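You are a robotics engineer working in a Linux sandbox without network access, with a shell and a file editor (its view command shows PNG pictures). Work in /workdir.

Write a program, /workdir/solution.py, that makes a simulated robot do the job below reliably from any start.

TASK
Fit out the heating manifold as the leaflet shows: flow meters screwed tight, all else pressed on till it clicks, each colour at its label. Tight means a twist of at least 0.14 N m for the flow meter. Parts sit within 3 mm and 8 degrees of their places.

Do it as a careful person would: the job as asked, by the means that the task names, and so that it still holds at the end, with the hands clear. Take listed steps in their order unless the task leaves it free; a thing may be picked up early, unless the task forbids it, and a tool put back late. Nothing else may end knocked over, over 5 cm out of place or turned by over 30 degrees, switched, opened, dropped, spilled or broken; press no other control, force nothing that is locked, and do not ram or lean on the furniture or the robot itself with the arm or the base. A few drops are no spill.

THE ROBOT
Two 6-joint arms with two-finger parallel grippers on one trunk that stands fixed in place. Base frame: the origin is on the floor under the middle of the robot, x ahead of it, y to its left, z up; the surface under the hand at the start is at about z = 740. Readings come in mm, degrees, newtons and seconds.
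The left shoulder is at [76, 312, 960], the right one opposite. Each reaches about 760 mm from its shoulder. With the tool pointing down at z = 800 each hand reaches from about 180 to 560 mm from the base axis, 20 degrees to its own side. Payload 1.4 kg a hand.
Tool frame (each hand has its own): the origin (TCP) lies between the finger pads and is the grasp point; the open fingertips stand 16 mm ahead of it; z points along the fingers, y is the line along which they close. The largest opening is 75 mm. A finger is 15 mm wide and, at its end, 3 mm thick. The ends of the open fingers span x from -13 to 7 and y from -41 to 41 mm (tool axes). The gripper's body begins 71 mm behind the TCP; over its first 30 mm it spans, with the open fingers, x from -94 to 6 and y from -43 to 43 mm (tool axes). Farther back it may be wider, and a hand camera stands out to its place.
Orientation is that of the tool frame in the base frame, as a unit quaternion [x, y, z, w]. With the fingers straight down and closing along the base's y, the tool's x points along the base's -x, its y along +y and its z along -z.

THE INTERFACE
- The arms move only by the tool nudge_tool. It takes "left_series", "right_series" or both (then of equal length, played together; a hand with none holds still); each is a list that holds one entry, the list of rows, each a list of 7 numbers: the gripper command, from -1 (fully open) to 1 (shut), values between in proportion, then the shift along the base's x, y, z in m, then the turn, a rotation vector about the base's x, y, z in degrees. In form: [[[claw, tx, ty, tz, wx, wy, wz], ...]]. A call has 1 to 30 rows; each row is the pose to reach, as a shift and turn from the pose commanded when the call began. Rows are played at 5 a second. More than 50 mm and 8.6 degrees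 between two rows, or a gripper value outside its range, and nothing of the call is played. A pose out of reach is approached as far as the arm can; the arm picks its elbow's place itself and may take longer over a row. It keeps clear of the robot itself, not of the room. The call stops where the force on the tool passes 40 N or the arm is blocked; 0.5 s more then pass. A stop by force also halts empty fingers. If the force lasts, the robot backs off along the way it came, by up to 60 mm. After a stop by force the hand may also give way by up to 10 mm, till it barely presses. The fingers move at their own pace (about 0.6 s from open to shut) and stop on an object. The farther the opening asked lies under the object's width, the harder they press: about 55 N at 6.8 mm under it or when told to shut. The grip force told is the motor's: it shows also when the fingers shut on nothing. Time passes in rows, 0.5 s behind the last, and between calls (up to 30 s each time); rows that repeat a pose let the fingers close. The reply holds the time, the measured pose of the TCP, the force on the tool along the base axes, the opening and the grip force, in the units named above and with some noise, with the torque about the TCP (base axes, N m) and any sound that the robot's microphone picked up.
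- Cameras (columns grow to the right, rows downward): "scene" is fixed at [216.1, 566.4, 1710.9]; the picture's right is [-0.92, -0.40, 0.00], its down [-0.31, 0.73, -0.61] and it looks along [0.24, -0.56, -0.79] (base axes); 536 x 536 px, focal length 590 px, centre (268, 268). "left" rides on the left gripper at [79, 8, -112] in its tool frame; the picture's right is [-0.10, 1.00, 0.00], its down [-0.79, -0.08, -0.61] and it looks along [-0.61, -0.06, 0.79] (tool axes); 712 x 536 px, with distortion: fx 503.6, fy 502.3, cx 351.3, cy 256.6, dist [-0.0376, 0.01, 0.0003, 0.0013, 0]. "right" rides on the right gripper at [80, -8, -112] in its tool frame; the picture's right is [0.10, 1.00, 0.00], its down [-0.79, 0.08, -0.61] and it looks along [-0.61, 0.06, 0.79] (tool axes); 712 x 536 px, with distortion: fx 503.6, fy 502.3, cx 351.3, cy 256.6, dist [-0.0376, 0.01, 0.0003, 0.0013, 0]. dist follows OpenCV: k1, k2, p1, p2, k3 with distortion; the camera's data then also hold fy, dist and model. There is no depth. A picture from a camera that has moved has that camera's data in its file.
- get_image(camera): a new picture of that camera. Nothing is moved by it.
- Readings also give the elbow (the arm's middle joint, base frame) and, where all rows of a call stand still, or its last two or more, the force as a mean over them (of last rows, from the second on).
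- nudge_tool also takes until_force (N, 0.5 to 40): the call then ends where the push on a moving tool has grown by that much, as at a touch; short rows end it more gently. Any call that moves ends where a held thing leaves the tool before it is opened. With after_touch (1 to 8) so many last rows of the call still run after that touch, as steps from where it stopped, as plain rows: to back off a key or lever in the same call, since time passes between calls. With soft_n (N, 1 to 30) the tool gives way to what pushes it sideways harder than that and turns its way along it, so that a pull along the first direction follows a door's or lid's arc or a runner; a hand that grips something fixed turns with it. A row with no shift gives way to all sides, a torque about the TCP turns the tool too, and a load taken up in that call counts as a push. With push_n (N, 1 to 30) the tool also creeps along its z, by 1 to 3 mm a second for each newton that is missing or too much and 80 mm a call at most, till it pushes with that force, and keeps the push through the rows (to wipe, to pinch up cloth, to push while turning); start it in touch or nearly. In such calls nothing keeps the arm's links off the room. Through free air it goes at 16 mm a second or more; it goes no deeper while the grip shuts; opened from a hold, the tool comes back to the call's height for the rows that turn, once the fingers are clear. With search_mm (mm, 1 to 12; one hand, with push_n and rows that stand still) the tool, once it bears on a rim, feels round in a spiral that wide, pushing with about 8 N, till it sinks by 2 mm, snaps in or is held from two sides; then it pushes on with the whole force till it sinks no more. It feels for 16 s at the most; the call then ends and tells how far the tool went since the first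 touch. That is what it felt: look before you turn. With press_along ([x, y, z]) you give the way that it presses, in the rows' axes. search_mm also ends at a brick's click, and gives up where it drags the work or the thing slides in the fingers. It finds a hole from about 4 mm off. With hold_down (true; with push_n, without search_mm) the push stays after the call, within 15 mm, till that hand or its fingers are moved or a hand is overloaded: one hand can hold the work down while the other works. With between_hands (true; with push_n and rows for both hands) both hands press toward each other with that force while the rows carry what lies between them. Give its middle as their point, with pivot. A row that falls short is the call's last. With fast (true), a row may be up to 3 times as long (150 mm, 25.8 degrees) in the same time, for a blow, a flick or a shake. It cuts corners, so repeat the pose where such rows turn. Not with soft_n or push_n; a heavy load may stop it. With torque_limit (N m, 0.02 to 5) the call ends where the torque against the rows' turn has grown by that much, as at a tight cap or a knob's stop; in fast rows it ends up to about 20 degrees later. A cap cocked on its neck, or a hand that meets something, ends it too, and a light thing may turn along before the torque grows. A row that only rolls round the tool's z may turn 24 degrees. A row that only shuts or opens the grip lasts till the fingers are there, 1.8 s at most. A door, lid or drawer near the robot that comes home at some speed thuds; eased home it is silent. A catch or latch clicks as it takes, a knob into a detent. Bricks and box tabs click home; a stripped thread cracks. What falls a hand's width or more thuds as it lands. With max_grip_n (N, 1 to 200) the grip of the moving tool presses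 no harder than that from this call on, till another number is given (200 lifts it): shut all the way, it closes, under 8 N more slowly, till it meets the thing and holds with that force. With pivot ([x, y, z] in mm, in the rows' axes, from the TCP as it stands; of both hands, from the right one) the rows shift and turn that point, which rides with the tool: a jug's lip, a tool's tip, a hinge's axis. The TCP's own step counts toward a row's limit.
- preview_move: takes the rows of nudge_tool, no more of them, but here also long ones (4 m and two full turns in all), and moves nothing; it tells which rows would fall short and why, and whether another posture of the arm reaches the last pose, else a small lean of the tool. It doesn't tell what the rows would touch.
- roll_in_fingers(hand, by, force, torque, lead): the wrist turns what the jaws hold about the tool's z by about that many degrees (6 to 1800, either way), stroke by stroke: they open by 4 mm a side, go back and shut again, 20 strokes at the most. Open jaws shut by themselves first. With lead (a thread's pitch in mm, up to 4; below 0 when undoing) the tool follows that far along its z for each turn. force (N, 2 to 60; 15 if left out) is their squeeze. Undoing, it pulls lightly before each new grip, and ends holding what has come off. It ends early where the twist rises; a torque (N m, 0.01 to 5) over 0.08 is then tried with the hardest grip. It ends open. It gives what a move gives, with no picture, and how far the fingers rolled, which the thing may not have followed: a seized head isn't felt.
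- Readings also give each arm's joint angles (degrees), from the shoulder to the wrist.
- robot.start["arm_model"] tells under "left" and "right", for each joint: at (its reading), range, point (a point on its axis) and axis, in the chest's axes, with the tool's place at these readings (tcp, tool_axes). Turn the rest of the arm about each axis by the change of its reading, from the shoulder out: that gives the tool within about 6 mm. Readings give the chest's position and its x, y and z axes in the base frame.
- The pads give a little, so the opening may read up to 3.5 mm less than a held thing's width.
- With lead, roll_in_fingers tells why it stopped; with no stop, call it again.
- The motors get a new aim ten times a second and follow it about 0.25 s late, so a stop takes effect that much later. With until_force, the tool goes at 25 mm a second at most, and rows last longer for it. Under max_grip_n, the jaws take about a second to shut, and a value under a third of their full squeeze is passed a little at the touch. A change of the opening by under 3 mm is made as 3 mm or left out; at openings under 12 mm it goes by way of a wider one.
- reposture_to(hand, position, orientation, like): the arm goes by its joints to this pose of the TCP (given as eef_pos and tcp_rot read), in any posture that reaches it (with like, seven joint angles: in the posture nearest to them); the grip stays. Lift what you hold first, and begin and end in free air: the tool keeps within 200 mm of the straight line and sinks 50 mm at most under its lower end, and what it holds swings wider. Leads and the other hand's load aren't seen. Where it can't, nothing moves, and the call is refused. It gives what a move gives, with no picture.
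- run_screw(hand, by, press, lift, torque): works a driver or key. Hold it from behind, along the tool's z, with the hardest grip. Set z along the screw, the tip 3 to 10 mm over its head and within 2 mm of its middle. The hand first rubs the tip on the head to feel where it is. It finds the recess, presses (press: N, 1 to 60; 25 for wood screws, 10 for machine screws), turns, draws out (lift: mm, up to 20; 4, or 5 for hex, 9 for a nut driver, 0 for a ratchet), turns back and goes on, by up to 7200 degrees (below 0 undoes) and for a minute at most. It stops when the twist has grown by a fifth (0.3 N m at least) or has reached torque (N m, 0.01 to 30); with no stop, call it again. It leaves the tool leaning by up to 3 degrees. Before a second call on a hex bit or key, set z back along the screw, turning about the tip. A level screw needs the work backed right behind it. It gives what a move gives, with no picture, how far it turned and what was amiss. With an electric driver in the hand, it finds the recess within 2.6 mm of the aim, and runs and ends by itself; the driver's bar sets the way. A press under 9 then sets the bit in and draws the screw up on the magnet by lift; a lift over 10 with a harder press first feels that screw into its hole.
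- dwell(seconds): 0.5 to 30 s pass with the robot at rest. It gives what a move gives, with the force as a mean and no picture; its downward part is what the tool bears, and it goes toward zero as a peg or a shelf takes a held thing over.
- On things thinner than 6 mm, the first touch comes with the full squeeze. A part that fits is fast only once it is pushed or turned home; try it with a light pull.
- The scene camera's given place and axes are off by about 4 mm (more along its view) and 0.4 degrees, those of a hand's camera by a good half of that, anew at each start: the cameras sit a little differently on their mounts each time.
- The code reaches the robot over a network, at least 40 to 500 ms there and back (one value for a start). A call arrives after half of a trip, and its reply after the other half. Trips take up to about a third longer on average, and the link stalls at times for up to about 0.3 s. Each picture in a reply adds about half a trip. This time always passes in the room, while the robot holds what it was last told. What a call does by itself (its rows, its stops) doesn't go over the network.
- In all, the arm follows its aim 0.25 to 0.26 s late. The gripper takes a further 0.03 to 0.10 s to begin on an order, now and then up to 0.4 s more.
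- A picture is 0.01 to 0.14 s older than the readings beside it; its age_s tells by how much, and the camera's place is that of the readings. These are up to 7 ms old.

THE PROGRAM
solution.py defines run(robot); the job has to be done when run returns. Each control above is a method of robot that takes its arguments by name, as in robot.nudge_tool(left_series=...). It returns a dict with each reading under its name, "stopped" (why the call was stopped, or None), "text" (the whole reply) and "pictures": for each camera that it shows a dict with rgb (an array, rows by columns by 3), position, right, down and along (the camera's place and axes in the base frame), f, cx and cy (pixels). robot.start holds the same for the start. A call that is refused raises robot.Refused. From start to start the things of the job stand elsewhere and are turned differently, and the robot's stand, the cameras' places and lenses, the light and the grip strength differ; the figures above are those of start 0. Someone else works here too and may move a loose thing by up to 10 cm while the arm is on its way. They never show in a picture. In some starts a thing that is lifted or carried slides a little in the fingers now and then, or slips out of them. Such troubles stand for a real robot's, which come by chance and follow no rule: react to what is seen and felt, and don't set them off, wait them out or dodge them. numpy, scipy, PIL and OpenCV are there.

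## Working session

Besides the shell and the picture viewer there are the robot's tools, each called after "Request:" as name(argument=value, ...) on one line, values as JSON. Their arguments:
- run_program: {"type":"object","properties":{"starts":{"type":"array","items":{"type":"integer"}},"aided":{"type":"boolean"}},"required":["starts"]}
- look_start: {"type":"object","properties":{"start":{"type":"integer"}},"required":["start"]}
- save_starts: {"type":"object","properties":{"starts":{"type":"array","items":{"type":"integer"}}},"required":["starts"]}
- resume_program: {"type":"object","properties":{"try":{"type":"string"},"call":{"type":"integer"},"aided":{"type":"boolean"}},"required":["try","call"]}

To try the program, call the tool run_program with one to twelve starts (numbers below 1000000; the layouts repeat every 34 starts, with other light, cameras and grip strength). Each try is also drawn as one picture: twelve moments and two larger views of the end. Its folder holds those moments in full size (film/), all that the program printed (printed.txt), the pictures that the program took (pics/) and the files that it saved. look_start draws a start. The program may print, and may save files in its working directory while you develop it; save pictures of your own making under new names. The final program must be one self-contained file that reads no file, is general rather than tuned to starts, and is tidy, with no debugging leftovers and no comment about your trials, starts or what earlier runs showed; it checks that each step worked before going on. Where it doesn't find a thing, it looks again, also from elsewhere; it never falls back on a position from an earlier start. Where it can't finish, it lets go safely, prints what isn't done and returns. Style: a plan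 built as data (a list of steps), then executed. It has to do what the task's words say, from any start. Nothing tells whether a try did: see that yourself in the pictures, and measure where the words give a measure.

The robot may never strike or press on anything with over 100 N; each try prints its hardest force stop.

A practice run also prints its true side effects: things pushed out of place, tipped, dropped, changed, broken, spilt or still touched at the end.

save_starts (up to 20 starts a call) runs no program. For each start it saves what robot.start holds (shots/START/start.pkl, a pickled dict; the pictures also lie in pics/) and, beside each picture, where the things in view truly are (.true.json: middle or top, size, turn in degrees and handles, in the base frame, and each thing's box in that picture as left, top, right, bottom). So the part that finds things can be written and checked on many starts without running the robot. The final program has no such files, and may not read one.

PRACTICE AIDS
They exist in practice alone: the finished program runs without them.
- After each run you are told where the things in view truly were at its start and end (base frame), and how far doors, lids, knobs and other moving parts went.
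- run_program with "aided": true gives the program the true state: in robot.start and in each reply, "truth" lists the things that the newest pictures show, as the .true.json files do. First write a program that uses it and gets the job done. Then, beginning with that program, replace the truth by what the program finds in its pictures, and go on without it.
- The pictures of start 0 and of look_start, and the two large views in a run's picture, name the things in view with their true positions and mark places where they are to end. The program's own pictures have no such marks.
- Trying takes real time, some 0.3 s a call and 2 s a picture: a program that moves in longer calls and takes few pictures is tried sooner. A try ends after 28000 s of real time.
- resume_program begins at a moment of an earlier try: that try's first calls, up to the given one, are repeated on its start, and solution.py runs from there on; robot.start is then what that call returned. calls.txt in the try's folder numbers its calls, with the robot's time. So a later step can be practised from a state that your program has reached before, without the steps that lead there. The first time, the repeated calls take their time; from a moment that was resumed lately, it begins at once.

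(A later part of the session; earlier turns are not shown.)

```bash
cd /workdir && cat src/h_planning.py
```

```text
# ---------------------------------------------------------------- planning

AIRWAY = TABLE + 78     # above any loose part, also one that has been moved


def room(arm, tools, obstacles, opening=None):
    """The least room that the hand has at any of these tool poses."""
    cloud = arm.cloud(opening)
    return min(clearance(obstacles, apply(tool, cloud)) for tool in tools)


def route(arm, goal, obstacles):
    """A joint path to a tool pose: up, across with room to spare, and down."""
    start, cloud = arm.tool, arm.cloud()
    for margin, level in itertools.product((18, 8), AIRWAY + np.array([0, 35, 70, 100, 130])):
        ups = [raised(tool, max(0, level + 4 - apply(tool, cloud)[:, 2].min()))
               for tool in (start, goal)]
        try:
            rise, fall = arm.straight(start, ups[0], 20), arm.straight(ups[1], goal, 15)
        except Trouble:
            continue
        first, last = rise[-1], arm.links_for(ups[1])
        if last is None:
            continue
        far = np.linalg.norm(step_between(*ups)[:3])
        count = int(max(far / 28, abs(last - first).max() / 5)) + 1
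        across = list(np.linspace(first, last, count + 1)[1:])
        tools = [arm.tool_at(links) for links in across]
        ends = room(arm, ups, obstacles)
        if (min(apply(tool, cloud)[:, 2].min() for tool in tools) > AIRWAY - 8
                and min(ends, room(arm, tools, obstacles)) > margin):
            return ((rise if ups[0][2, 3] > start[2, 3] else []) + across
                    + (fall if ups[1][2, 3] > goal[2, 3] else []))
    raise Trouble(f"the {arm.side} arm finds no free way")


def viewpoint(arm, target, swing, lean, far, obstacles):
    """A tool pose from which the camera has the target ahead of the fingers."""
    sight = np.array([79.0, 0, -113]) + far * spin(1, -21)[:, 2]
    for share, more, back in itertools.product((1, 0.5, 0), (0, 8, -8, 16, 24), (0, 40, 90)):
        axes = hand_axes(arm.bearing(target) + share * swing, lean + more)
        tool = pose(target - axes @ (sight + back * spin(1, -21)[:, 2]), axes)
        links = arm.links_for(tool)
        if (links is not None and arm.chain.slack(links) > 8
                and apply(tool, arm.cloud())[:, 2].min() > AIRWAY + 10
                and room(arm, [tool], obstacles) > 25):
            return tool
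    return None


@dataclass
class Hold:
    """One arm's way of holding a part: the same at the pick and at the place."""
    arm: Arm
    grip: Grip
    lean: float

    def tool(self, where, yaw):
        grip, axes = self.grip, hand_axes(yaw, self.lean)
        droop = -min(axes[2] @ (x, 0, 17 - grip.pad) for x in (-5, 6.5))
        point = where[:3, 3] + max(grip.height, grip.lowest + droop) * UP
        return pose(point - grip.pad * axes[:, 2], axes)

    def room(self, where, yaw, obstacles, play):
        """The room that the hand has at a part there, its fingers that much
        wider, and on its ways in and out; 0 if the arm can't do it."""
        arm, tool = self.arm, self.tool(where, yaw)
        cloud = hand_cloud(round(self.grip.width + play))
        tools = [tool, raised(tool, 20), raised(tool, 45), backed(tool, 25), backed(tool, 60)]
        links = arm.links_for(tool)
        if (links is None or arm.chain.slack(links) < 6
                or any(arm.links_for(other) is None for other in tools[1:])
                or apply(tool, cloud[cloud[:, 2] < -55])[:, 2].min() < TABLE + 8):
            return 0
        free = np.inf
        for tool in tools:
            free = min(free, clearance(obstacles, apply(tool, cloud)))
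            if free < 1:
                break
        return free

    def worth(self, where, yaw, obstacles, play):
        """0 at best; less for little room, a stretched arm or a swung wrist."""
        arm, free = self.arm, self.room(where, yaw, obstacles, play)
        if free < 1:
            return -np.inf
        slack = arm.chain.slack(arm.links_for(self.tool(where, yaw)))
        return (2 * min(free - 6, 0) + 0.4 * min(slack - 22, 0)
                - 0.04 * abs(wrap(yaw - arm.bearing(where[:3, 3]))))


def backed(tool, by):
    return shifted(tool, -by * tool[:3, 2])


@dataclass
class Carry:
    """A part's way from where it stands to another place, in one hand."""
    hold: Hold
    pick_yaw: float
    place_yaw: float
    place: np.ndarray
    worth: float


PICK_PLAY, PLACE_PLAY = 14.0, 7.0
LEANS = range(10, 63, 4)
SWINGS = np.arange(-64, 65, 8)


def best_yaws(hold, kind, start, end, obstacles):
    """The worth and the tool's yaws of the best carry with that hold."""
    arm, turns = hold.arm, hold.grip.turns
    picks, places = ([yaw for yaw in (yaw_of(where) + np.array(turns) if turns
                                      else arm.bearing(where[:3, 3]) + SWINGS)
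                      if arm.links_for(hold.tool(where, yaw)) is not None]
                     for where in (start, end))
    if not picks or not places:
        return -np.inf, 0, 0
    picks = [(hold.worth(start, yaw, obstacles, PICK_PLAY), yaw) for yaw in picks]
    if kind.symmetry and not turns:
        turn = yaw_of(end) - yaw_of(start)
        return max((worth + hold.worth(end, yaw + turn, obstacles, PLACE_PLAY),
                    yaw, yaw + turn) for worth, yaw in picks)
    place = max((hold.worth(end, yaw, obstacles, PLACE_PLAY), yaw) for yaw in places)
    return max(picks)[0] + place[0], max(picks)[1], place[1]


def best_carry(arms, kind, start, end, obstacles, least=-np.inf):
    """The best way for one hand to bring a part from start to end, or None."""
    best = None
    for lean, grip, arm in itertools.product(LEANS, kind.grips, arms):
        cost = 0.25 * lean - grip.worth
        if -cost > least:
            hold = Hold(arm, grip, lean)
            worth, *yaws = best_yaws(hold, kind, start, end, obstacles)
            if worth - cost > least:
                least = worth - cost
                best = Carry(hold, *yaws, end, least)
    return best


def free_spots(obstacles):
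    """Places on the table, in front of the manifold, to stand a part."""
    spots = [(x, y, TABLE) for y in (70, 20, 120, -30, 170, -90, -160, -240)
             for x in (-185, -150, -225)]
    return [spot for spot in spots
            if clearance(obstacles, ring(22, 25, 8) + spot) > 25]


def best_detour(arms, kind, start, end, obstacles, least=-np.inf):
    """The first leg of the best way by a spot on the table, with the worth of
    the worse leg; or None."""
    best = None
    yaws = np.arange(0, kind.symmetry, kind.symmetry / 12) if kind.symmetry else [0]
    for tried, spot in enumerate(free_spots(obstacles)):
        if tried >= 3 and least > -18:
            break
        for yaw in yaws:
            where = upright(spot, yaw)
            first = best_carry(arms, kind, start, where, obstacles, least)
            second = first and best_carry(arms, kind, where, end, obstacles, least)
            if second:
                best, least = first, min(first.worth, second.worth)
                best.worth = least
    return best


def turning_range(hold, where, obstacles, around=None):
    """The longest run of tool yaws, going clockwise, with the hand on a part."""
    around = hold.arm.bearing(where[:3, 3]) if around is None else around
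    yaws = around + np.arange(90, -91, -6)
    runs = itertools.groupby(yaws, lambda yaw: hold.room(where, yaw, obstacles, PICK_PLAY) > 3)
    return max((list(run) for fits, run in runs if fits), key=len, default=[])
```

```bash
cd /workdir && cat src/i_worker.py src/j_fitter.py src/k_plan.py
```

```text
# ------------------------------------------------------------------ looking

class Lookout:
    """Both arms, with what they know of the scene and their ways to learn more."""

    # Views of the manifold: target x and y, swing off the bearing, lean, range.
    CALIBRATION_VIEWS = [(0, 70, 10, 22, 320), (0, 60, 45, 12, 290), (0, 100, -35, 15, 280),
                         (-10, 0, 0, 8, 300), (20, -40, 20, 38, 260), (0, 150, 40, 32, 260),
                         (-30, 20, -25, 36, 240)]
    # Views of the table: target x and y, swing off the bearing.
    TABLE_VIEWS = {"left": [(-170, 360, 0), (-80, 380, 0), (20, 370, 0)],
                   "right": [(-230, -170, 0), (-220, -330, 0), (-120, -370, 0),
                             (-20, -340, 0), (110, -330, 0), (110, -200, 35)]}

    def __init__(self, robot):
        self.scene = Scene()
        self.arms = self.left, self.right = Arm(robot, "left"), Arm(robot, "right")
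        self.out = set(self.arms)       # the arms that are not parked

    def park(self, arm):
        if arm in self.out:
            arm.follow(route(arm, arm.tool_at(Arm.PARKED), self.scene.obstacles()))
            self.out.remove(arm)

    def travel(self, arm, tool):
        for other in self.arms:
            if other is not arm:
                self.park(other)
        self.out.add(arm)
        arm.follow(route(arm, tool, self.scene.obstacles()))

    def look_at(self, arm, target, swing, lean, far):
        tool = viewpoint(arm, np.array(target, float), swing, lean, far,
                         self.scene.obstacles())
        if tool is None:
            return None
        self.travel(arm, tool)
        return arm.look()

    def register(self, arm, view):
        """Learns from the manifold in the view, and tells where it seems to be."""
        fit = self.scene.find_manifold(view, arm.calibration.doubt(*arm.sight))
        if fit is None:
            return None
        camera = inverse(fit.pose) @ view.pose
        arm.calibration.learn(*arm.sight, camera, fit.information)
        view.move_to(arm.calibration.camera(*arm.sight)[0])
        return view.pose @ inverse(camera)

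    def calibrate(self, arm):
        hand = arm.chain.sense[0] * -1
        pending = [(x, hand * y + 30 * (hand < 0), hand * swing, lean, far)
                   for x, y, swing, lean, far in self.CALIBRATION_VIEWS] * 2
        for x, y, *view in pending:
            view = self.look_at(arm, (x, y, FLOW_TOP), *view)
            manifold = view and self.register(arm, view)
            if manifold is not None:
                self.scene.read_labels(view, manifold)
            if len(arm.calibration.sights) >= len(self.CALIBRATION_VIEWS):
                return
        if len(arm.calibration.sights) < 4:
            raise Trouble(f"the {arm.side} camera does not find the manifold")

    def scan(self, arm, x, y, swing):
        view = self.look_at(arm, (x, y, TABLE + 20), swing, 14, 340)
        if view:
            self.scene.take_stock(view)

    def survey(self):
        """Finds the manifold, its labels' colours and the parts."""
        for arm in self.arms:
            arm.calibration.root[:3, 3] = apply(self.left.calibration.base, arm.chain.root)
            self.calibrate(arm)
            for view in self.TABLE_VIEWS[arm.side]:
                self.scan(arm, *view)
        if not self.scene.rooms:
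            raise Trouble("the labels' colours cannot be made out")

    def find(self, kind, colour, wanted, around=None):
        """The loose parts of that sort; looks about while too few are known."""
        targets = grid(range(-240, 200, 120), range(-440, 500, 125), 0)[:, :2]
        around = (0, 380 if kind.spigot else -260) if around is None else around[:2]
        targets = sorted(targets, key=lambda target: np.linalg.norm(target - around))
        views = [(*around, 0), (*around, 35), (*around, -35)]
        views += [(*target, 25 * (-1)**n) for n, target in enumerate(targets)]
        for x, y, swing in views:
            if len(self.scene.loose(kind, colour)) >= wanted:
                break
            self.scan(self.left if y > 60 else self.right, x, y, swing)
        return sorted(self.scene.loose(kind, colour), key=lambda p: -p.clearness)[:wanted]

    def inspect(self, arm, view, shift=0.0):
        """Finds how the held part sits in the fingers, where it may have slid."""
        kind, others = arm.held.kind, self.scene.solids()
        axes = spin(2, yaw_of(arm.tool))
        free = freedom(2.5, 1.2, 1.5, 2.5, 3 * (kind is HANDLE), axes)
        middle = pose((0, 0, kind.height / 2))

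        def attempt(x=0, z=0, tilt=0):
            centre = moved(arm.part_pose @ middle, np.r_[axes @ (x, 0, z), axes[:, 1] * tilt])
            return view.fit(kind.shape, centre @ inverse(middle), free, others, 10, centre[:3, 3])

        fit = attempt()
        if fit.support < kind.support:
            fit = max([fit] + [attempt(*slide) for slide in itertools.product(
                (-6, 0, 6), (-12, -6, 0, 6), (-12, 0, 12))], key=lambda f: f.support)
        say("held", len(VIEWS) - 1, np.kron(np.eye(2), axes.T) @ step_between(arm.part_pose, fit.pose), fit.support, fit.count, "tilt", tilt_of(fit.pose), note(view, kind, fit))
        if fit.support > 0.75 * kind.support:
            arm.in_hand = inverse(arm.tool) @ fit.pose


# ------------------------------------------------------------------ fitting

class Fitter(Lookout):
    """Carries out the steps of the plan."""

    FORCES = (25, 31, 37)   # for a part to click, tried in turn
    PITCH = 1.6             # of a flow meter's thread
    # Where to try for a socket, off its seen place.
    PECKS = [(0, 0), (0, 0), (1.5, 0), (-1.5, 0), (0, 1.5), (0, -1.5), (2.5, 0), (-2.5, 0)]

    last_seen = None        # where the part in hand, or next to be, was last

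    def carry_out(self, step, wanted):
        """Does one step; wanted parts of its sort should still be loose."""
        for _ in range(8):
            try:
                if step.part is None:
                    self.mount(step, wanted)
                if step.part.state == "seated":
                    self.tighten(step)
                return
            except Trouble as trouble:
                print(f"{step}: {trouble}")
                say("TROUBLE", step, trouble)
                self.recover()
        raise Trouble(f"gave up trying to {step}")

    def recover(self):
        """Gets both hands empty and off the things."""
        for arm in self.arms:
            if arm.held and not arm.grips(arm.grip.width):
                self.scene.parts.remove(arm.held)
                self.last_seen, arm.held = arm.tool[:3, 3], None
            if arm.held:
                self.put_aside(arm)

    def mount(self, step, wanted):
        """Brings a part to the step's seat, by way of the table if need be."""
        for _ in range(3):
            parts = self.find(step.kind, step.colour, wanted, self.last_seen)
            if not parts:
                raise Trouble("no such part is to be found")
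            part, carry = self.choose(parts, step.seat)
            say("CARRY", step, part.pose[:3, 3], show(carry), carry.place[:3, 3])
            arm = carry.hold.arm
            self.pick(part, carry)
            if carry.place is not step.seat:
                self.set_down(arm, carry.place, carry.place_yaw)
                continue
            seat = self.insert(arm, step, carry.place_yaw)
            self.release(arm, seat)
            step.part, part.pose = part, step.seat
            return
        raise Trouble("no hand can bring the part to its place")

    def choose(self, parts, seat):
        """The part that is easiest to bring to the seat, and its next carry."""
        best = None
        for search, enough in ((best_carry, -16), (best_detour, -np.inf)):
            for part in parts:
                carry = search(self.arms, part.kind, part.pose, seat,
                               self.scene.obstacles(part),
                               best[1].worth + (search is best_detour) * 4 if best else -np.inf)
                best = (part, carry) if carry else best
            if best and best[1].worth > enough:
                return best
        raise Trouble("no hand can get at the part")

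    def pick(self, part, carry):
        hold, yaw, kind = carry.hold, carry.pick_yaw, part.kind
        arm = hold.arm
        arm.opening, arm.grip = min(hold.grip.width + PICK_PLAY, WIDEST), hold.grip
        self.last_seen = part.pose[:3, 3]
        self.travel(arm, backed(hold.tool(part.pose, yaw), 60))
        for back in (25, 0):
            view = arm.look()
            seen = self.scene.examine(view, kind, part.pose, self.scene.solids(part), known=True)
            say("pick", len(VIEWS) - 1, part, seen and step_between(part.pose, seen.pose), seen and seen.clearness, note(view, kind, seen))
            if seen and seen.colour == part.colour:
                yaw += wrap(yaw_of(seen.pose) - yaw_of(part.pose), 180) * (kind is HANDLE)
                part.pose = seen.pose
            elif back:
                self.scene.parts.remove(part)
                self.scene.take_stock(view)
                raise Trouble("the part is not where it was")
            tool = hold.tool(part.pose, yaw)
            arm.slide(backed(tool, back), 8)
        point = np.array([0, 0, hold.grip.pad])
        arm.settle(point, apply(tool, point), 1.0)
        say("at", step_between(arm.tool, tool), ft(arm))
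        arm.set_fingers(0, max_grip_n=200)
        say("shut", step_between(arm.tool, tool), ft(arm))
        if not arm.grips(hold.grip.width):
            arm.set_fingers(hold.grip.width + PICK_PLAY)
            arm.slide(backed(arm.tool, 60))
            raise Trouble("the fingers missed the part")
        arm.held, part.state = part, "held"
        arm.in_hand = inverse(arm.tool) @ part.pose
        arm.in_hand[1, 3] = 0
        arm.slide(raised(tool, 35), 8)
        self.inspect(arm, arm.look())

    def set_down(self, arm, spot, yaw):
        """Stands the held part on the table."""
        self.travel(arm, arm.tool_for(raised(spot, 20), yaw))
        self.inspect(arm, arm.look())
        arm.slide(arm.tool_for(raised(spot, 5), yaw), 5)
        foot = arm.in_hand[:3, 3]
        arm.lower(foot, arm.part_pose[:3, 3] * (1, 1, 0) + (TABLE - 4) * UP, 2)
        say("down", rel(arm, spot), ft(arm))
        part, where = arm.held, arm.part_pose
        self.release(arm, upright((*where[:2, 3], TABLE), yaw_of(where)))
        part.state = "loose"

    def put_aside(self, arm):
        """Stands the held part on the nearest free spot that the hand reaches."""
        obstacles, here = self.scene.obstacles(), arm.part_pose
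        for spot in sorted(free_spots(obstacles), key=lambda s: np.linalg.norm(s - here[:3, 3])):
            where = upright(spot, yaw_of(here) + arm.bearing(spot) - yaw_of(arm.tool) - 180)
            tool = arm.tool_for(where, arm.bearing(spot))
            if (all(arm.links_for(raised(tool, up)) is not None for up in (0, 40))
                    and room(arm, [tool], obstacles) > 5):
                return self.set_down(arm, where, arm.bearing(spot))
        raise Trouble("there is nowhere to put the part down")

    def sight(self, arm, seat):
        """Where the seat is, by a picture that also shows the held part."""
        view = arm.look()
        manifold = self.register(arm, view)
        self.inspect(arm, view)
        return seat if manifold is None else manifold @ seat

    def insert(self, arm, step, yaw):
        """Gets the held part into its socket, and presses it home if it clicks."""
        kind, part = step.kind, arm.held
        self.travel(arm, arm.tool_for(raised(step.seat, kind.rim + 25), yaw))
        seat = self.sight(arm, step.seat)
        for peck in self.PECKS:
            arm.slide(arm.tool_for(raised(seat, kind.rim + 6), yaw), 5)
            seat = self.sight(arm, step.seat)
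            foot = arm.in_hand[:3, 3]
            mouth = apply(seat, (*peck, kind.rim))
            arm.settle(foot, mouth, 0.45, height=np.inf)
            say("over", rel(arm, raised(seat, kind.rim)), ft(arm))
            arm.lower(foot, mouth - 8 * UP, 4)
            depth = mouth[2] - arm.part_pose[2, 3]
            say("landed", rel(arm, raised(seat, kind.rim)), ft(arm))
            say("DEV", devlook(self, arm, step))
            if depth > (3.5 if kind in (METER, COLLAR) else 1.0):
                if step.fastening == "screw in":
                    part.state = "seated"
                    return raised(seat, kind.bite)
                if self.press(arm, seat, yaw):
                    say("DEV", devlook(self, arm, step))
                    part.state = "fast"
                    return seat
        arm.slide(arm.tool_for(raised(seat, kind.rim + 20), yaw), 5)
        raise Trouble("the part does not go home")

    def press(self, arm, seat, yaw):
        """Pushes harder and harder till the part clicks."""
        kind = arm.held.kind
        if kind.rim > 20:
            arm.slide(arm.tool_for(raised(seat, kind.bite), yaw), 4)
            say("slid", rel(arm, seat), ft(arm))
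        if arm.part_pose[2, 3] - seat[2, 3] > kind.bite + 8:
            return False
        for force in self.FORCES:
            stopped = arm.push(arm.tool_for(seat, yaw), arm.in_hand[:3, 3], force)
            say("pushed", force, rel(arm, seat), ft(arm), stopped)
            if "snap" in arm.sounds or "click" in arm.sounds:
                return True
        return False

    def release(self, arm, where):
        """Lets the held part go where it stands, and backs off."""
        part = arm.held
        arm.relax()
        arm.held, part.pose = None, where
        arm.set_fingers(arm.grip.width + PLACE_PLAY + 2)
        arm.slide(backed(arm.tool, 55), 7)
        say("DEV", devlook(self, arm, None, part))

    def tighten(self, step):
        pass


# ---------------------------------------------------------------- the plan

@dataclass
class Step:
    """One part to be fitted."""
    kind: Kind
    colour: str
    seat: np.ndarray
    fastening: str
    place: str
    part: Part = None       # once one is in that place

    def __str__(self):
        return f"{self.fastening} the {self.colour} {self.kind.name} at {self.place}".replace("  ", " ")


def make_plan(rooms):
    """The leaflet's steps in its order, for these colours of the room labels."""
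    circuits = [(y, f"circuit {n}") for n, y in enumerate(CIRCUITS, 1)]
    bars = [(colour, *BARS[colour], f"the {name} bar")
            for colour, name in (("blue", "return"), ("red", "flow"))]
    return (
        [Step(METER, "", pose((FLOW_X, y, FLOW_TOP - 11.5)), "screw in", place)
         for y, place in circuits]
        + [Step(COLLAR, "", pose((FLOW_X, y, FLOW_TOP - 2.5)), "press on", place)
           for y, place in circuits]
        + [Step(HEAD, colour, pose((RETURN_X, y, RETURN_TOP - 13)), "press on", place)
           for colour, (y, place) in zip(rooms, circuits)]
        + [Step(GAUGE, colour, pose((x, GAUGE_Y, top - 11.5)), "press on", place)
           for colour, x, top, place in bars]
        + [Step(HANDLE, colour, pose((x, STEM_Y, top - 10.5)), "press on", place)
           for colour, x, top, place in bars]
        + [Step(VENT, "", pose((x, VENT_Y, top - 11.5)), "press on", place)
           for _, x, top, place in bars])
```

```bash
cd /workdir && cat src/c_vision.py src/d_things.py
```

```text
# ------------------------------------------------------------------ vision

# The ranges of hue, of saturation, of brightness, and of the brightness as a
# share of that of the surroundings.
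ANY = (0, 999)
COLOURS = {
    "red": ((340, 372), (0.42, 1), (25, 999), ANY),
    "pink": ((335, 380), (0.14, 0.7), (60, 999), ANY),
    "orange": ((14, 35), (0.5, 1), (60, 999), ANY),
    "yellow": ((38, 64), (0.48, 1), (60, 999), ANY),
    "green": ((85, 160), (0.28, 1), (30, 999), ANY),
    "blue": ((198, 236), (0.42, 1), (30, 999), ANY),
    "purple": ((250, 305), (0.28, 1), (30, 999), ANY),
    "brass": ((22, 62), (0.45, 1), (20, 999), ANY),
    "white": (ANY, (0, 0.22), (80, 999), (0.95, 9)),
    "grey": (ANY, (0, 0.38), (55, 999), (0.8, 9)),
    "black": (ANY, (0, 0.55), (0, 110), (0, 0.75)),
}


@dataclass
class Shape:
    """What a thing looks like and what room it takes, in its own frame."""
    edges: np.ndarray       # rows of a point and the way the edge runs there
    cones: list             # (r0, z0, r1, z1), whose sides show as outlines
    solids: np.ndarray
    marks: list             # (colour names, points that show one of them)
    piece: tuple = None     # the size of the pieces that a large thing is sought in

    def outline(self, eye):
        rows = [self.edges]
        bearing, far = np.arctan2(eye[1], eye[0]), np.hypot(eye[0], eye[1])
        for r0, z0, r1, z1 in self.cones:
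            cosine = (r0 + (r1 - r0) * (eye[2] - z0) / (z1 - z0)) / far
            if abs(cosine) < 0.95:
                for a in bearing + np.array([1, -1]) * np.arccos(cosine):
                    way = np.array([np.cos(a), np.sin(a), 0])
                    rows.append(line(r0 * way + z0 * UP, r1 * way + z1 * UP))
        return np.vstack(rows)

    def spots(self, rotation, places, eye):
        """Each mark's names, and its points for the thing at each place.
        The marks of a round thing are turned so that their x faces the eye."""
        axes = rotation.T
        if self.cones:
            side = unit(np.cross(axes[2], eye - places))
            axes = np.stack(np.broadcast_arrays(np.cross(side, axes[2]), side, axes[2]), 1)
        return [(names, places[:, None] + points @ axes) for names, points in self.marks]


def arcs(*rings):
    """Points on the near side of rings, each given as (radius, z)."""
    return np.vstack([ring(radius, z, 12)[[-2, -1, 0, 1, 2]] for radius, z in rings])


def line(start, end, pitch=2.0):
    start, end = np.array(start, float), np.array(end, float)
    count = max(1, int(np.linalg.norm(end - start) / pitch))
    along = (np.arange(count)[:, None] + 0.75) / (count + 0.5)
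    return np.c_[start + along * (end - start),
                 np.tile(unit(end - start), (count, 1))]


def loop(corners, pitch=2.0):
    return np.vstack([line(a, b, pitch)
                      for a, b in zip(corners, np.roll(corners, -1, 0))])


def circle(radius, z, x=0.0, y=0.0, pitch=2.5):
    ways = ring(1, 0, max(8, int(2 * np.pi * radius / pitch)))
    return np.c_[ways * radius + (x, y, z), np.cross(UP, ways)]


def freedom(x=0, y=0, z=0, tilt=0, yaw=0, axes=np.eye(3)):
    """How far a guessed pose may be off, as columns of steps."""
    return np.kron(np.eye(2), axes) * (x, y, z, tilt, tilt, yaw)


@dataclass
class Fit:
    pose: np.ndarray
    support: float = 0.0            # how much of the outline was found, 0 to 1
    count: int = 0                  # how many of its points were in view
    stray: float = 0.0              # how far from the guess, in its freedoms
    information: np.ndarray = None  # what the picture tells about the step


class View:
    """A hand camera's picture, with the camera's pose in the world."""

    GRIPPER_ROWS = 0.22     # the bottom of each picture shows the grey gripper

    def __init__(self, picture, camera, fingers):
        self.pose, self.fingers = camera, fingers
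        self.focal = np.array([picture["f"], picture.get("fy", picture["f"])])
        self.centre = np.array([picture["cx"], picture["cy"]])
        self.distortion = picture.get("dist", np.zeros(5))
        rgb = picture["rgb"].astype(np.float32)
        height, width = rgb.shape[:2]
        self.size = np.array([width, height * (1 - self.GRIPPER_ROWS)])
        grey = rgb[-30:, width // 3:2 * width // 3].mean((0, 1))
        self.rgb = cv2.GaussianBlur(rgb * (grey.mean() / grey)**0.6, (0, 0), 0.7)
        soft = cv2.GaussianBlur(self.rgb, (0, 0), 0.9)
        hue, saturation, value = cv2.split(cv2.cvtColor(soft, cv2.COLOR_RGB2HSV))
        self.tones = hue, saturation, value, value / (cv2.blur(value, (91, 91)) + 1)
        du, dv = (cv2.Sobel(soft, -1, *way) / 8 for way in ((1, 0), (0, 1)))
        self.slopes = np.dstack(
            [(du * du).sum(2), (du * dv).sum(2), (dv * dv).sum(2)])
        self.masks = {}

    @property
    def eye(self):
        return self.pose[:3, 3]

    def move_to(self, camera):
        self.fingers = placed(self.fingers, camera @ inverse(self.pose))
        self.pose = camera

    def project(self, points):
        local = (points - self.eye) @ self.pose[:3, :3]
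        flat = local[..., :2] / np.maximum(local[..., 2:], 1e-3)
        x, y = np.moveaxis(np.clip(flat, -1.5, 1.5), -1, 0)
        k1, k2, p1, p2, k3 = self.distortion
        r2 = x * x + y * y
        gain = 1 + r2 * (k1 + r2 * (k2 + r2 * k3))
        return self.centre + self.focal * np.stack(
            [x * gain + 2 * p1 * x * y + p2 * (r2 + 2 * x * x),
             y * gain + p1 * (r2 + 2 * y * y) + 2 * p2 * x * y], -1)

    def frames(self, points):
        pixels = self.project(points)
        return ((pixels > 4) & (pixels < self.size - 5)).all(1)

    def sees(self, points, solids):
        """Which points are in the picture and not behind anything."""
        seen = self.frames(points)
        seen[seen] = ~hidden(self.fingers, points[seen], self.eye, 1.5)
        seen[seen] = ~hidden(solids, points[seen], self.eye)
        return seen

    @staticmethod
    def sample(image, pixels):
        flat = pixels.reshape(len(pixels), -1, 2).astype(np.float32)
        values = np.concatenate([
            cv2.remap(image, flat[i:i + 30000], None, cv2.INTER_LINEAR)
            for i in range(0, len(flat), 30000)])
        return values.reshape(pixels.shape[:-1] + image.shape[2:])

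    def mask(self, name):
        if name not in self.masks:
            (low, high), *ranges = COLOURS[name]
            found = (self.tones[0] - low) % 360 <= high - low
            for tone, (low, high) in zip(self.tones[1:], ranges):
                found &= (tone >= low) & (tone <= high)
            found[int(self.size[1]):] = False
            self.masks[name] = found.astype(np.float32)
        return self.masks[name]

    def share(self, names, points):
        """The share of the points (last but one axis) with such a colour."""
        mask = np.max([self.mask(name) for name in names], 0)
        return self.sample(mask, self.project(points)).mean(-1)

    def colour_scores(self, shape, rotation, places):
        """How well the shape's colours show, for it standing at each place."""
        return np.array([self.share(*mark)
                         for mark in shape.spots(rotation, places, self.eye)])

    def shown_colours(self, shape, where, others):
        """For each mark in view, the colour it shows best and how well."""
        shown = {}
        marks = shape.spots(where[:3, :3], where[None, :3, 3], self.eye)
        for index, (names, (points,)) in enumerate(marks):
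            seen = self.sees(points, others)
            if seen.mean() >= 0.5:
                shown[index] = max((self.share([name], points[seen]), name)
                                   for name in names)
        return shown

    def edge_strength(self, pixels, normals):
        """0 to 1: how clear an edge with that normal shows at each pixel."""
        uu, uv, vv = np.moveaxis(self.sample(self.slopes, pixels), -1, 0)
        u, v = np.moveaxis(normals, -1, 0)
        across = np.maximum(uu * u * u + 2 * uv * u * v + vv * v * v, 0)
        along = np.maximum(uu + vv - across, 0)
        clear = np.maximum(np.sqrt(across) - 1.5 * np.sqrt(along) - 0.7, 0)
        return clear / (clear + 2.5)

    def nearest_edges(self, pixels, normals, reach):
        """How far along its normal each pixel's edge lies, and its weight."""
        steps = np.arange(-reach - 1, reach + 1.1, 0.5)
        spots = pixels[:, None] + steps[:, None] * normals[:, None]
        aside = normals[:, None, ::-1] * (1, -1)
        colours = sum(self.sample(self.rgb, spots + k * aside)
                      for k in (-1, 0, 1)) / 3
        rise = np.linalg.norm(colours[:, 3:] - colours[:, :-3], axis=2)
        steps = (steps[4:-1] + steps[1:-4]) / 2
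        before, peak, after = rise[:, :-2], rise[:, 1:-1], rise[:, 2:]
        height = peak * (peak >= before) * (peak >= after)
        best = (np.sqrt(height) * np.exp(-0.5 * (steps / reach)**2)).argmax(1)
        at = np.arange(len(pixels)), best
        fine = (before - after)[at] / ((before + after - 2 * peak)[at] - 1e-6)
        return (steps[best] + np.clip(fine, -1, 1) / 4,
                np.clip((height[at] - 4) / 12, 0, 1))

    def trace(self, shape, where, others=None):
        """The outline's points, pixels and normals: all that face the camera,
        or, given the other things' solids, those that are in view."""
        rows = shape.outline(apply(inverse(where), self.eye))
        points = apply(where, rows[:, :3])
        seen = ~hidden(placed(shape.solids, where), points, self.eye)
        if others is not None:
            seen[seen] = self.sees(points[seen], others)
        points, ways = points[seen], rows[seen, 3:] @ where[:3, :3].T
        pixels = self.project(points)
        ways = unit(self.project(points + 0.1 * ways) - pixels)
        return points, pixels, ways[:, ::-1] * (1, -1)

    def sweep(self, pixels, normals, reach, pieces):
        """Shifts each piece of an outline to where it lies best on the edges,
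        and tells how far that takes each pixel along its normal."""
        span = np.arange(-reach, reach + 0.1, 1.0 if reach < 9 else 1.5)
        shifts = np.array(list(itertools.product(span, span)))
        strength = self.edge_strength(pixels + shifts[:, None], normals)
        strength *= 1 - 0.15 * (shifts**2).sum(1, keepdims=True) / reach**2
        offsets = np.zeros(len(pixels))
        for piece in np.unique(pieces):
            own = pieces == piece
            offsets[own] = normals[own] @ shifts[strength[:, own].sum(1).argmax()]
        return offsets

    def fit(self, shape, guess, free, others, sweep=0, pivot=None):
        """Lays the shape's outline on the picture's edges.

        free holds the guess's freedoms, as steps about the pivot, and sweep
        tells by how many pixels it may be off."""
        pivot = pose(guess[:3, 3] if pivot is None else pivot)
        amounts, where = np.zeros(free.shape[1]), guess
        rounds = [("whole", sweep)] * (sweep > 0)
        if sweep > 12:
            rounds += [("pieces", 14), ("pieces", 7)] if shape.piece else [("whole", 6)]
        rounds += [("points", reach) for reach in (4, 3, 2, 1.5, 1.5)]
        for manner, reach in rounds:
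            points, pixels, normals = self.trace(shape, where, others)
            if len(points) < 12:
                return Fit(guess)
            if manner == "points":
                offsets, weights = self.nearest_edges(pixels, normals, reach)
            else:
                pieces = np.zeros(len(points))
                if manner == "pieces":
                    pieces = apply(inverse(where), points) // shape.piece @ (50, 1, 0)
                offsets = self.sweep(pixels, normals, reach, pieces)
                weights = np.ones(len(points))
            scale = reach / 2.5
            pulls = np.stack([((self.project(points + 0.01 * way) - pixels)
                               * normals).sum(1) / 0.01 for way in np.eye(3)], 1)
            levers = points - pivot[:3, 3] - (free @ amounts)[:3]
            slopes = np.c_[pulls, np.radians(np.cross(levers, pulls))]
            rows, change = slopes @ free, np.zeros(len(amounts))
            for loose in (3, 2, 1, 1):
                misses = (offsets - rows @ change) / (scale * loose)
                trust = weights / (1 + misses**2)**2 / max(1.0, scale)**2
                change = np.linalg.solve(
                    rows.T * trust @ rows + np.eye(len(amounts)),
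                    rows.T * trust @ offsets - amounts)
            amounts = amounts + change
            where = moved(pivot, free @ amounts) @ inverse(pivot) @ guess
        spots = pixels + normals * (rows @ change)[:, None]
        return Fit(where, self.edge_strength(spots, normals).mean(), len(points),
                   np.linalg.norm(amounts), slopes.T * trust @ slopes)


# ------------------------------------------------------------ the gripper

# a finger's sections: z in the tool frame, x from, x to, thickness
FINGER = [(17, -5, 6.5, 2.5), (0, -20, 7, 6.5), (-20, -39, 7, 14),
          (-40, -62, 7, 26), (-50, -88, 7, 31), (-64, -88, 7, 31)]
WIDEST = 75.0


def finger_solids(gap):
    return np.array([
        solid([(x, side * (gap / 2 + y), z) for z, x0, x1, thick in pair
               for x in (x0, x1) for y in (0, thick)])
        for side in (1, -1) for pair in zip(FINGER, FINGER[1:])])


@lru_cache
def hand_cloud(gap):
    """Points on the fingers, the gripper's body, the wrist and the camera."""
    sections = np.array(FINGER[::-1], float)
    points = []
    for z in np.r_[17:-42:-4.5, -50, -64]:
        x0, x1, thick = (np.interp(z, sections[:, 0], sections[:, i])
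                         for i in (1, 2, 3))
        points += [(x, side * (gap / 2 + y), z) for side in (1, -1)
                   for x in np.linspace(x0, x1, 3 + int((x1 - x0) / 9))
                   for y in (0, thick)]
    points += list(itertools.product(
        np.linspace(-94, 7, 8), np.linspace(-47, 47, 9), (-62, -90)))
    points += list(itertools.product(
        np.linspace(54, 104, 5), np.linspace(-32, 32, 6), (-92, -116, -142)))
    return np.vstack([points] + [ring(34, z, 12) + (-44, 0, 0)
                                 for z in range(-105, -210, -25)])


# ------------------------------------------------------------ the manifold

# The world's origin lies under the manifold, midway between its four circuits.
FLOW_X, RETURN_X = -50.0, 50.0
FLOW_TOP, RETURN_TOP = 815.5, 851.0         # the rims of the sockets
CIRCUITS = (82.5, 27.5, -27.5, -82.5)
STEM_Y, GAUGE_Y, VENT_Y = 202.5, 142.5, -137.5
BARS = {"red": (FLOW_X, FLOW_TOP), "blue": (RETURN_X, RETURN_TOP)}
ROOM_COLOURS = ("green", "yellow", "purple", "orange")


def label_corners(x, top, y, width, height):
    return np.array([(x - 18.6, y + a * width / 2, top - 31 + b * height / 2)
                     for a, b in ((1, 1), (-1, 1), (-1, -1), (1, -1))])


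def label_spots(corners):
    """Points on a label, clear of its lettering."""
    middle = corners.mean(0)
    return middle + 0.8 * (loop(corners, 9)[:, :3] - middle)


ROOM_LABELS = [label_corners(RETURN_X, RETURN_TOP, y, 44.2, 22.2)
               for y in CIRCUITS]


def manifold_shape(rooms):
    """rooms holds the colours that each circuit's label may have."""
    edges = [loop(corners, 4) for corners in ROOM_LABELS]
    marks = list(zip(rooms, map(label_spots, ROOM_LABELS)))
    solids = []
    for colour, (x, top) in BARS.items():
        corners = label_corners(x, top, GAUGE_Y, 46.2, 16.4)
        edges.append(loop(corners, 4))
        marks.append(((colour,), label_spots(corners)))
        marks.append((("brass",), line((x, -150, top - 13), (x, 160, top - 13), 25)[:, :3]))
        sockets = [(GAUGE_Y, 10, 5.6), (VENT_Y, 13, 8.8)]
        sockets += [(y, 13.3, 9.4) if x == FLOW_X else (y, 14.5, 0) for y in CIRCUITS]
        for y, outer, inner in sockets:
            rim = top if inner else top - 1.5
            edges += [circle(r, rim, x, y, 4) for r in (outer, inner) if r]
            solids.append(placed(frustum(outer, top - 14, outer, rim - 0.3), pose((x, y, 0))))
        edges.append(circle(10.5, top - 10.5, x, STEM_Y, 4))
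        solids += [
            block((x - 18, x + 18), (-172, 175), (top - 49, top - 14)),
            block((x - 15, x + 15), (175, 250), (top - 47, top - 15)),
            block((x - 3, x + 3), (STEM_Y - 5, STEM_Y + 5), (top - 15, top + 1.5))]
    return Shape(np.vstack(edges), [], np.array(solids), marks, (100, 55, 1000))




# --------------------------------------------------------------- the parts

RACK_TOP = TABLE + 18.5
RACK_SIDE = 230.0           # the rack is looked for beyond this y


@dataclass(frozen=True)
class Grip:
    """Where the pads take a part."""
    width: float
    height: float           # of the pads' grasp point over the part's foot
    pad: float              # that point's z in the tool frame
    lowest: float           # the fingertips stay this high over the foot
    turns: tuple = ()       # the tool's yaws on the part, where not any will do
    worth: float = 0.0      # below 0 for a grip that is second best


@dataclass(eq=False)
class Kind:
    """One kind of part.  Its frame has the origin at its foot and z up."""
    name: str
    shape: Shape
    grips: tuple
    radius: float
    height: float
    support: float          # the least support that a true sighting has
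    rim: float              # how high over its seat it can first catch
    bite: float             # how high over its seat it rests once it is in
    spigot: float = 0.0     # how much of it is sunk when it stands in the rack
    colours: tuple = ()     # what it comes in, as shown by its first mark
    symmetry: float = 0.0   # the least turn that looks alike; 0 if it is round

    @property
    def cloud(self):
        return np.vstack([ring(self.radius, z, 8) for z in (0, self.height)])


def turned_shape(cones, circles, marks):
    return Shape(np.vstack([circle(*c) for c in circles]), cones,
                 np.array([frustum(*c) for c in cones]), marks)


def handle_shape():
    hub = [(-7.3, -9.2), (7.3, -9.2), (7.3, 9.2), (-7.3, 9.2)]
    wing = [(9.2, 6.1), (27.5, 11.1), (27.5, 22), (18.7, 22), (9.2, 16.2)]
    edges = [loop([(x, y, z) for x, y in hub]) for z in (0, 16.9)]
    edges += [line((x, y, 0), (x, y, 16.9)) for x, y in hub]
    solids = [block((-7.3, 7.3), (-9.2, 9.2), (0, 16.9))]
    for side in (1, -1):
        faces = [[(x, side * y, z) for y, z in wing] for x in (-3, 3)]
        edges += [line(a, b) for face in faces for a, b in zip(face, face[1:])]
        edges.append(line(faces[0][2], faces[1][2]))
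        solids.append(solid(faces[0] + faces[1]))
    spots = np.r_[grid((-5, 5), (-7, 7), (2, 15)), grid(0, (-25, -17, 17, 25), (12, 19))]
    return Shape(np.vstack(edges), [], np.array(solids), [(tuple(BARS), spots)])


METER = Kind(
    "flow meter",
    turned_shape(
        [(7, 0, 7, 11.5), (12.7, 11.5, 12.7, 27.2), (7.9, 27.2, 7.9, 58)],
        [(7, 0), (12.6, 11.7), (7.9, 27.4)],
        [(("black",), arcs((11.5, 16), (11.5, 23), (10.5, 27))),
         (("pink",), ring(3, 52, 6))]),
    (Grip(25, 21, 9, 15),), 12.7, 60, 0.42, rim=11, bite=5, spigot=11.5)
COLLAR = Kind(
    "lock collar",
    turned_shape(
        [(17, 0.3, 17, 21.2)], [(17, 0.3), (17, 21.2), (8.5, 21.2)],
        [(("red",), np.r_[ring(13.5, 21, 10), arcs((15.5, 5))])]),
    (Grip(33, 13, 8, 3),), 17, 21, 0.55, rim=51, bite=2)
HEAD = Kind(
    "valve head",
    turned_shape(
        [(19.1, 0, 19.1, 13), (20.9, 15.3, 20.9, 47.6), (20.9, 47.6, 17.9, 51.7)],
        [(19.1, 0), (20.9, 15.3), (20.9, 19.4), (20.9, 25.3), (17.9, 51.7), (8, 51.7)],
        [(ROOM_COLOURS, arcs((19.5, 33), (19.5, 42), (13, 52))),
         (("white",), ring(4, 52, 6))]),
    (Grip(41.5, 38, 5, 20), Grip(41.5, 42, 9, 20)), 21, 52, 0.4, rim=13, bite=6,
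    colours=ROOM_COLOURS)
GAUGE = Kind(
    "thermometer",
    turned_shape(
        [(4.5, 0, 4.5, 11.8), (20, 11.8, 20, 23.8)],
        [(4.5, 0), (20, 11.8), (20, 23.8), (17.1, 25)],
        [(tuple(BARS), arcs((19.5, 16), (19.5, 21))), (("white",), ring(10, 25, 10))]),
    (Grip(39.5, 20, 10, 13),), 20, 25, 0.55, rim=11.5, bite=6, spigot=11.8,
    colours=tuple(BARS), symmetry=360)
HANDLE = Kind(
    "wing handle", handle_shape(),
    (Grip(14.5, 11, 10, 2.5, (90, -90)), Grip(55, 17, 9, 4, (0, 180), -8)),
    28, 23, 0.38, rim=12, bite=6, colours=tuple(BARS), symmetry=180)
VENT = Kind(
    "air vent",
    turned_shape(
        [(7, 0, 7, 11.7), (15.9, 11.7, 15.9, 45.2), (15.9, 45.2, 12.9, 49.2),
         (4.8, 49.2, 4.8, 56.4)],
        [(7, 0), (15.9, 11.7), (12.9, 49.2), (4.8, 49.2), (4.8, 56.4)],
        [(("grey",), np.r_[ring(10.5, 49, 10), arcs((14.5, 38))]),
         (("black",), ring(2, 54, 5))]),
    (Grip(31.5, 33, 4, 14), Grip(31.5, 39, 9, 14)), 16, 57, 0.42, rim=11.5, bite=6,
    spigot=11.7)
```

```bash
cd /workdir && cat src/e_calibration.py src/f_scene.py
```

```text
# ------------------------------------------------------------- calibration

class Calibration:
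    """Where an arm truly is, learnt from its pictures of the manifold.

    The unknowns are each joint's offset, its give under load and its play,
    the arm's place in the world, and the camera's seat on the hand."""

    EXPECTED = np.r_[np.zeros(6), 0.04, 0.04, 0.025, 0.3, 0.3, 0.33,
                     0.16, 0, 0, 0, 0.1, 0.02, np.zeros(12)]
    SPREAD = np.r_[0.6, 0.6, 0.6, 3, 3, 3, 0.01, 0.012, 0.012, 0.06, 0.06, 0.06,
                   0.05, 0.01, 0.01, 0.03, 0.05, 0.03,
                   60, 60, 10, 1.5, 1.5, 4, 1.5, 1.5, 1.5, 0.25, 0.25, 0.25]
    USUAL_LOAD = np.array([0, 8, 5, 0, 0, 0])
    PLAY_LOAD = np.array([0.22, 1, 1, 0.12, 0.1, 0.1])
    SCATTER = np.array([0.45, 0.45, 0.45, 0.09, 0.09, 0.09])

    def __init__(self, chain):
        self.chain = chain
        self.values = self.EXPECTED.copy()
        self.covariance = np.diag(self.SPREAD**2)
        self.root = pose(chain.root + (-530, 80, 0))
        self.sights = []

    @property
    def base(self):
        return moved(self.root, self.values[18:24]) @ pose(-self.chain.root)

    def terms(self, q, lag):
        load = self.chain.weight_torques(q) + Chain.STIFFNESS * lag
        return np.hstack([np.eye(6), np.diag(load - self.USUAL_LOAD),
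                          np.diag(np.tanh(load / self.PLAY_LOAD))])

    def errors(self, q, lag):
        """True joint angles less read ones, when they trail the aim by lag."""
        return self.terms(q, lag) @ self.values[:18]

    def camera(self, q, terms, mount):
        """The camera's pose, and the step it takes with each unknown."""
        links, base = q + terms @ self.values[:18], self.base
        seat = moved(mount, self.values[24:])
        tool = base @ self.chain.tool(links)
        camera = tool @ seat
        lever = camera[:3, 3] - self.root[:3, 3] - self.values[18:21]
        by_base = np.eye(6)
        by_base[:3, 3:] = np.radians(np.cross(np.eye(3), lever)).T
        by_joint = np.kron(np.eye(2), base[:3, :3]) @ self.chain.jacobian(links, seat[:3, 3])
        return camera, np.hstack([by_joint @ terms, by_base,
                                  np.kron(np.eye(2), tool[:3, :3])])

    def doubt(self, q, terms, mount):
        """How far the camera may be off, as columns of steps."""
        slopes = self.camera(q, terms, mount)[1]
        return np.linalg.cholesky(slopes @ self.covariance @ slopes.T
                                  + np.diag(self.SCATTER**2))

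    def learn(self, q, terms, mount, camera, information):
        """Takes in a picture that was found to be taken from that pose."""
        weight = np.linalg.solve(
            np.eye(6) + information * self.SCATTER**2, information)
        self.sights.append((q, terms, mount, camera, weight))
        for _ in range(4):
            normal = np.diag(self.SPREAD**-2)
            pull = normal @ (self.EXPECTED - self.values)
            for *reading, camera, weight in self.sights:
                expected, slopes = self.camera(*reading)
                miss = step_between(expected, camera)
                if len(self.sights) > 4:
                    weight = weight / (1 + miss @ weight @ miss / 30)
                normal = normal + slopes.T @ weight @ slopes
                pull = pull + slopes.T @ weight @ miss
            self.covariance = np.linalg.inv(normal)
            self.values = self.values + self.covariance @ pull


# --------------------------------------------------------------- the scene

def peaks(scores, places, least, apart, most):
    """The indices of the best places, no two of them close together."""
    found, scores = [], scores.copy()
    while len(found) < most and scores.max(initial=0) >= least:
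        found.append(scores.argmax())
        scores[np.linalg.norm(places - places[found[-1]], axis=1) < apart] = 0
    return found


def in_rack(where):
    return where[2, 3] > TABLE + 3.5


@dataclass(eq=False)
class Part:
    kind: Kind
    colour: str
    pose: np.ndarray
    state: str = "loose"    # then "held", "seated" and "fast"
    clearness: float = 0.0  # how good the sighting was that placed it

    def __str__(self):
        return f"{self.colour} {self.kind.name}".strip()

    @property
    def solids(self):
        return placed(self.kind.shape.solids, self.pose)


class Scene:
    """What is known of the manifold and of the parts."""

    KINDS = (METER, COLLAR, HEAD, GAUGE, HANDLE, VENT)
    PLACES = grid(np.arange(-340, 340, 3.5), np.arange(-580, 600, 3.5), 0)

    def __init__(self):
        self.parts = []
        self.votes = [dict.fromkeys(ROOM_COLOURS, 0.0) for _ in CIRCUITS]
        self.rooms = None
        self.manifold = manifold_shape([ROOM_COLOURS] * len(CIRCUITS))

    def solids(self, *but):
        return np.vstack([self.manifold.solids] + [
            p.solids for p in self.parts if p not in but and p.state != "held"])

    def obstacles(self, *but):
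        """The things, and the strip where the leaflet leans back."""
        beside = [p.pose[1, 3] for p in self.parts if p.pose[0, 3] + p.kind.radius > 180]
        ends = (max([-270] + [y + 55 for y in beside if y < 0]),
                min([350] + [y - 55 for y in beside if y > 150]))
        leaflet = solid([(x, y, z) for y in ends for x, z in (
            (195, TABLE), (345, TABLE + 260), (420, TABLE))])
        return np.vstack([self.solids(*but), [leaflet]])

    def loose(self, kind, colour=""):
        return [p for p in self.parts
                if (p.kind, p.colour, p.state) == (kind, colour, "loose")]

    def find_manifold(self, view, doubt):
        """The manifold as the view shows it, or None."""
        lever = FLOW_TOP * UP - view.eye
        sway = doubt[:3] + np.radians(np.cross(doubt[3:].T, lever)).T
        reach = min(2.5 * np.linalg.norm(sway, 2), 140)
        guesses = [np.eye(4)]
        if reach > 14:
            span = np.arange(-reach, reach, 5)
            places = grid(span, span, (-20, 0, 20))
            for yaw in (-6, 0, 6):
                scores = view.colour_scores(self.manifold, spin(2, yaw), places)
                guesses += [upright(places[i], yaw) for i in
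                            peaks(scores.sum(0), places, 1.5, 30, 3)]
        others = self.solids()[len(self.manifold.solids):]
        best, most = None, 0
        for guess in guesses:
            fit = Fit(guess, 1.0)
            for sweep in (20, 13) if reach > 6 else (8,):
                if fit.support > 0.3:
                    fit = view.fit(self.manifold, fit.pose, 1.5 * doubt, others,
                                   sweep, view.eye)
            worth = fit.support**4 * fit.count
            if fit.support > 0.5 and fit.count > 50 and worth > most and (
                    reach <= 14 or self.labels_agree(view, fit, others)):
                best, most = fit, worth
        return best

    def labels_agree(self, view, fit, others):
        """Whether the labels in view rule out that the fit is a circuit off."""
        shown = view.shown_colours(self.manifold, fit.pose, others)
        labels = {index: share for index, (share, name) in shown.items()
                  if name != "brass"}
        telling = [i for i in labels if len(self.manifold.marks[i][0]) == 1]
        return (fit.support > 0.6 and len(labels) > 1 and len(telling) > 0
                and min(labels.values()) > 0.35)

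    def read_labels(self, view, where):
        """Counts the room labels' colours; settles them once all are clear."""
        for votes, corners in zip(self.votes, ROOM_LABELS):
            spots = apply(where, label_spots(corners))
            spots = spots[view.sees(spots, placed(self.solids(), where))]
            if len(spots) > 6 and unit(view.eye - spots[0])[0] < -0.3:
                for name in votes:
                    votes[name] += view.share([name], spots)
        table = np.array([list(votes.values()) for votes in self.votes])
        rows, columns = linear_sum_assignment(-table)
        if np.sort(table[rows, columns])[1] > 0.5:
            self.rooms = [ROOM_COLOURS[c] for c in columns]
            self.manifold = manifold_shape([(name,) for name in self.rooms])

    def examine(self, view, kind, guess, others, spread=4.0, known=False):
        """The part of that kind near the guess, if the view shows one.
        Of a known part only the main colour has to show."""
        free = freedom(spread, spread, 1.5, 0, 10 * (kind is HANDLE))
        level = RACK_TOP if in_rack(guess) else TABLE
        others = np.vstack([others, [[(0, 0, 1, 0.5 - level)] * FACES]])
        fit = view.fit(kind.shape, guess, free, others, 2.5 * spread)
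        shown = view.shown_colours(kind.shape, fit.pose, others)
        whole = (view.trace(kind.shape, fit.pose)[0][:, 2] >= level - 0.5).sum()
        marks = range(1 if known else len(kind.shape.marks))
        if (fit.support < kind.support or fit.count < (0.4 if known else 0.55) * whole
                or any(shown.get(i, (0,))[0] < 0.5 + 0.3 * (kind is HANDLE) for i in marks)):
            return None
        where = self.read_dial(view, fit.pose) if kind is GAUGE else fit.pose
        far = np.linalg.norm(where[:3, 3] - view.eye)
        return Part(kind, shown[0][1] if kind.colours else "", where,
                    clearness=fit.support * fit.count / whole * 300 / far)

    @staticmethod
    def read_dial(view, where):
        """A thermometer's pose, turned so that its scale reads from the -x side."""
        def brightness(angles, radii):
            spots = [spin(2, a) @ (r, 0, 25) for a in angles for r in radii]
            return view.sample(view.tones[2], view.project(apply(where, spots))).mean()

        def contrast(turn):
            ticks, needle = turn + np.linspace(-120, 120, 9), np.array([turn + 60])
            return (brightness(ticks + 15, (14, 15)) - brightness(ticks, (14, 15))
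                    + brightness(needle + (-25, 25), (6, 8, 10)) - brightness(needle, (6, 8, 10)))

        return where @ upright((0, 0, 0), max(range(0, 360, 2), key=contrast))

    def candidates(self, view, kind, places, others):
        """The poses among the places at which the kind's colours show best."""
        names, points = kind.shape.marks[0]
        patch = grid((-8, 0, 8), (-8, 0, 8), points[0, 2])
        places = places[view.share(names, places[:, None] + patch) > 0.05]
        if not len(places):
            return []
        yaws = np.arange(0, 180, 12) if kind is HANDLE else np.zeros(1)
        scores = np.array([view.colour_scores(kind.shape, spin(2, yaw), places).min(0)
                           for yaw in yaws])
        yaws, scores = yaws[scores.argmax(0)], scores.max(0)
        likely = scores > 0.55
        scores[likely] *= view.sees(places[likely] + kind.height * UP, others)
        return [upright(places[i], yaws[i])
                for i in peaks(scores, places, 0.55, 0.8 * kind.radius, 14)]

    def sightings(self, view):
        """The parts that the view shows standing on the table or in the rack."""
        others = self.solids(*[p for p in self.parts if p.state == "loose"])
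        near = self.PLACES + (TABLE + 25) * UP
        near = self.PLACES[(np.linalg.norm(near - view.eye, axis=1) < 560)
                           & view.frames(near)]
        found = []
        for kind in self.KINDS if len(near) else ():
            level = np.full(len(near), TABLE)
            if kind.spigot:
                level[near[:, 1] > RACK_SIDE] = RACK_TOP - kind.spigot
            found += [self.examine(view, kind, guess, others) for guess in
                      self.candidates(view, kind, near + level[:, None] * UP, others)]
        kept = []
        for part in sorted(filter(None, found), key=lambda p: -p.clearness):
            if all(gap_xy(part.pose, other.pose) > 24 for other in kept):
                kept.append(part)
        return kept

    def take_stock(self, view):
        """Brings the list of loose parts up to date with the view."""
        unseen = [p for p in self.parts if p.state == "loose"]
        for new in self.sightings(view):
            near = [p for p in self.parts if p.state == "loose"
                    and gap_xy(p.pose, new.pose) < 24]
            same = [p for p in near if str(p) == str(new)]
            if same and (new.clearness > 0.8 * same[0].clearness
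                         or gap_xy(same[0].pose, new.pose) > 6):
                same[0].pose, same[0].clearness = new.pose, new.clearness
            elif all(p.clearness < new.clearness for p in near) and not same:
                self.parts = [p for p in self.parts if p not in near] + [new]
            unseen = [p for p in unseen if p not in same]
        gone = [p for p in unseen if self.is_gone(view, p)]
        self.parts = [p for p in self.parts if p not in gone]

    def is_gone(self, view, part):
        """Whether the part's place is in plain view, and its colour is not."""
        names, (points,) = part.kind.shape.spots(
            part.pose[:3, :3], part.pose[None, :3, 3], view.eye)[0]
        return (view.sees(points, self.solids(part)).all()
                and view.share([part.colour] if part.colour else names, points) < 0.25)
```

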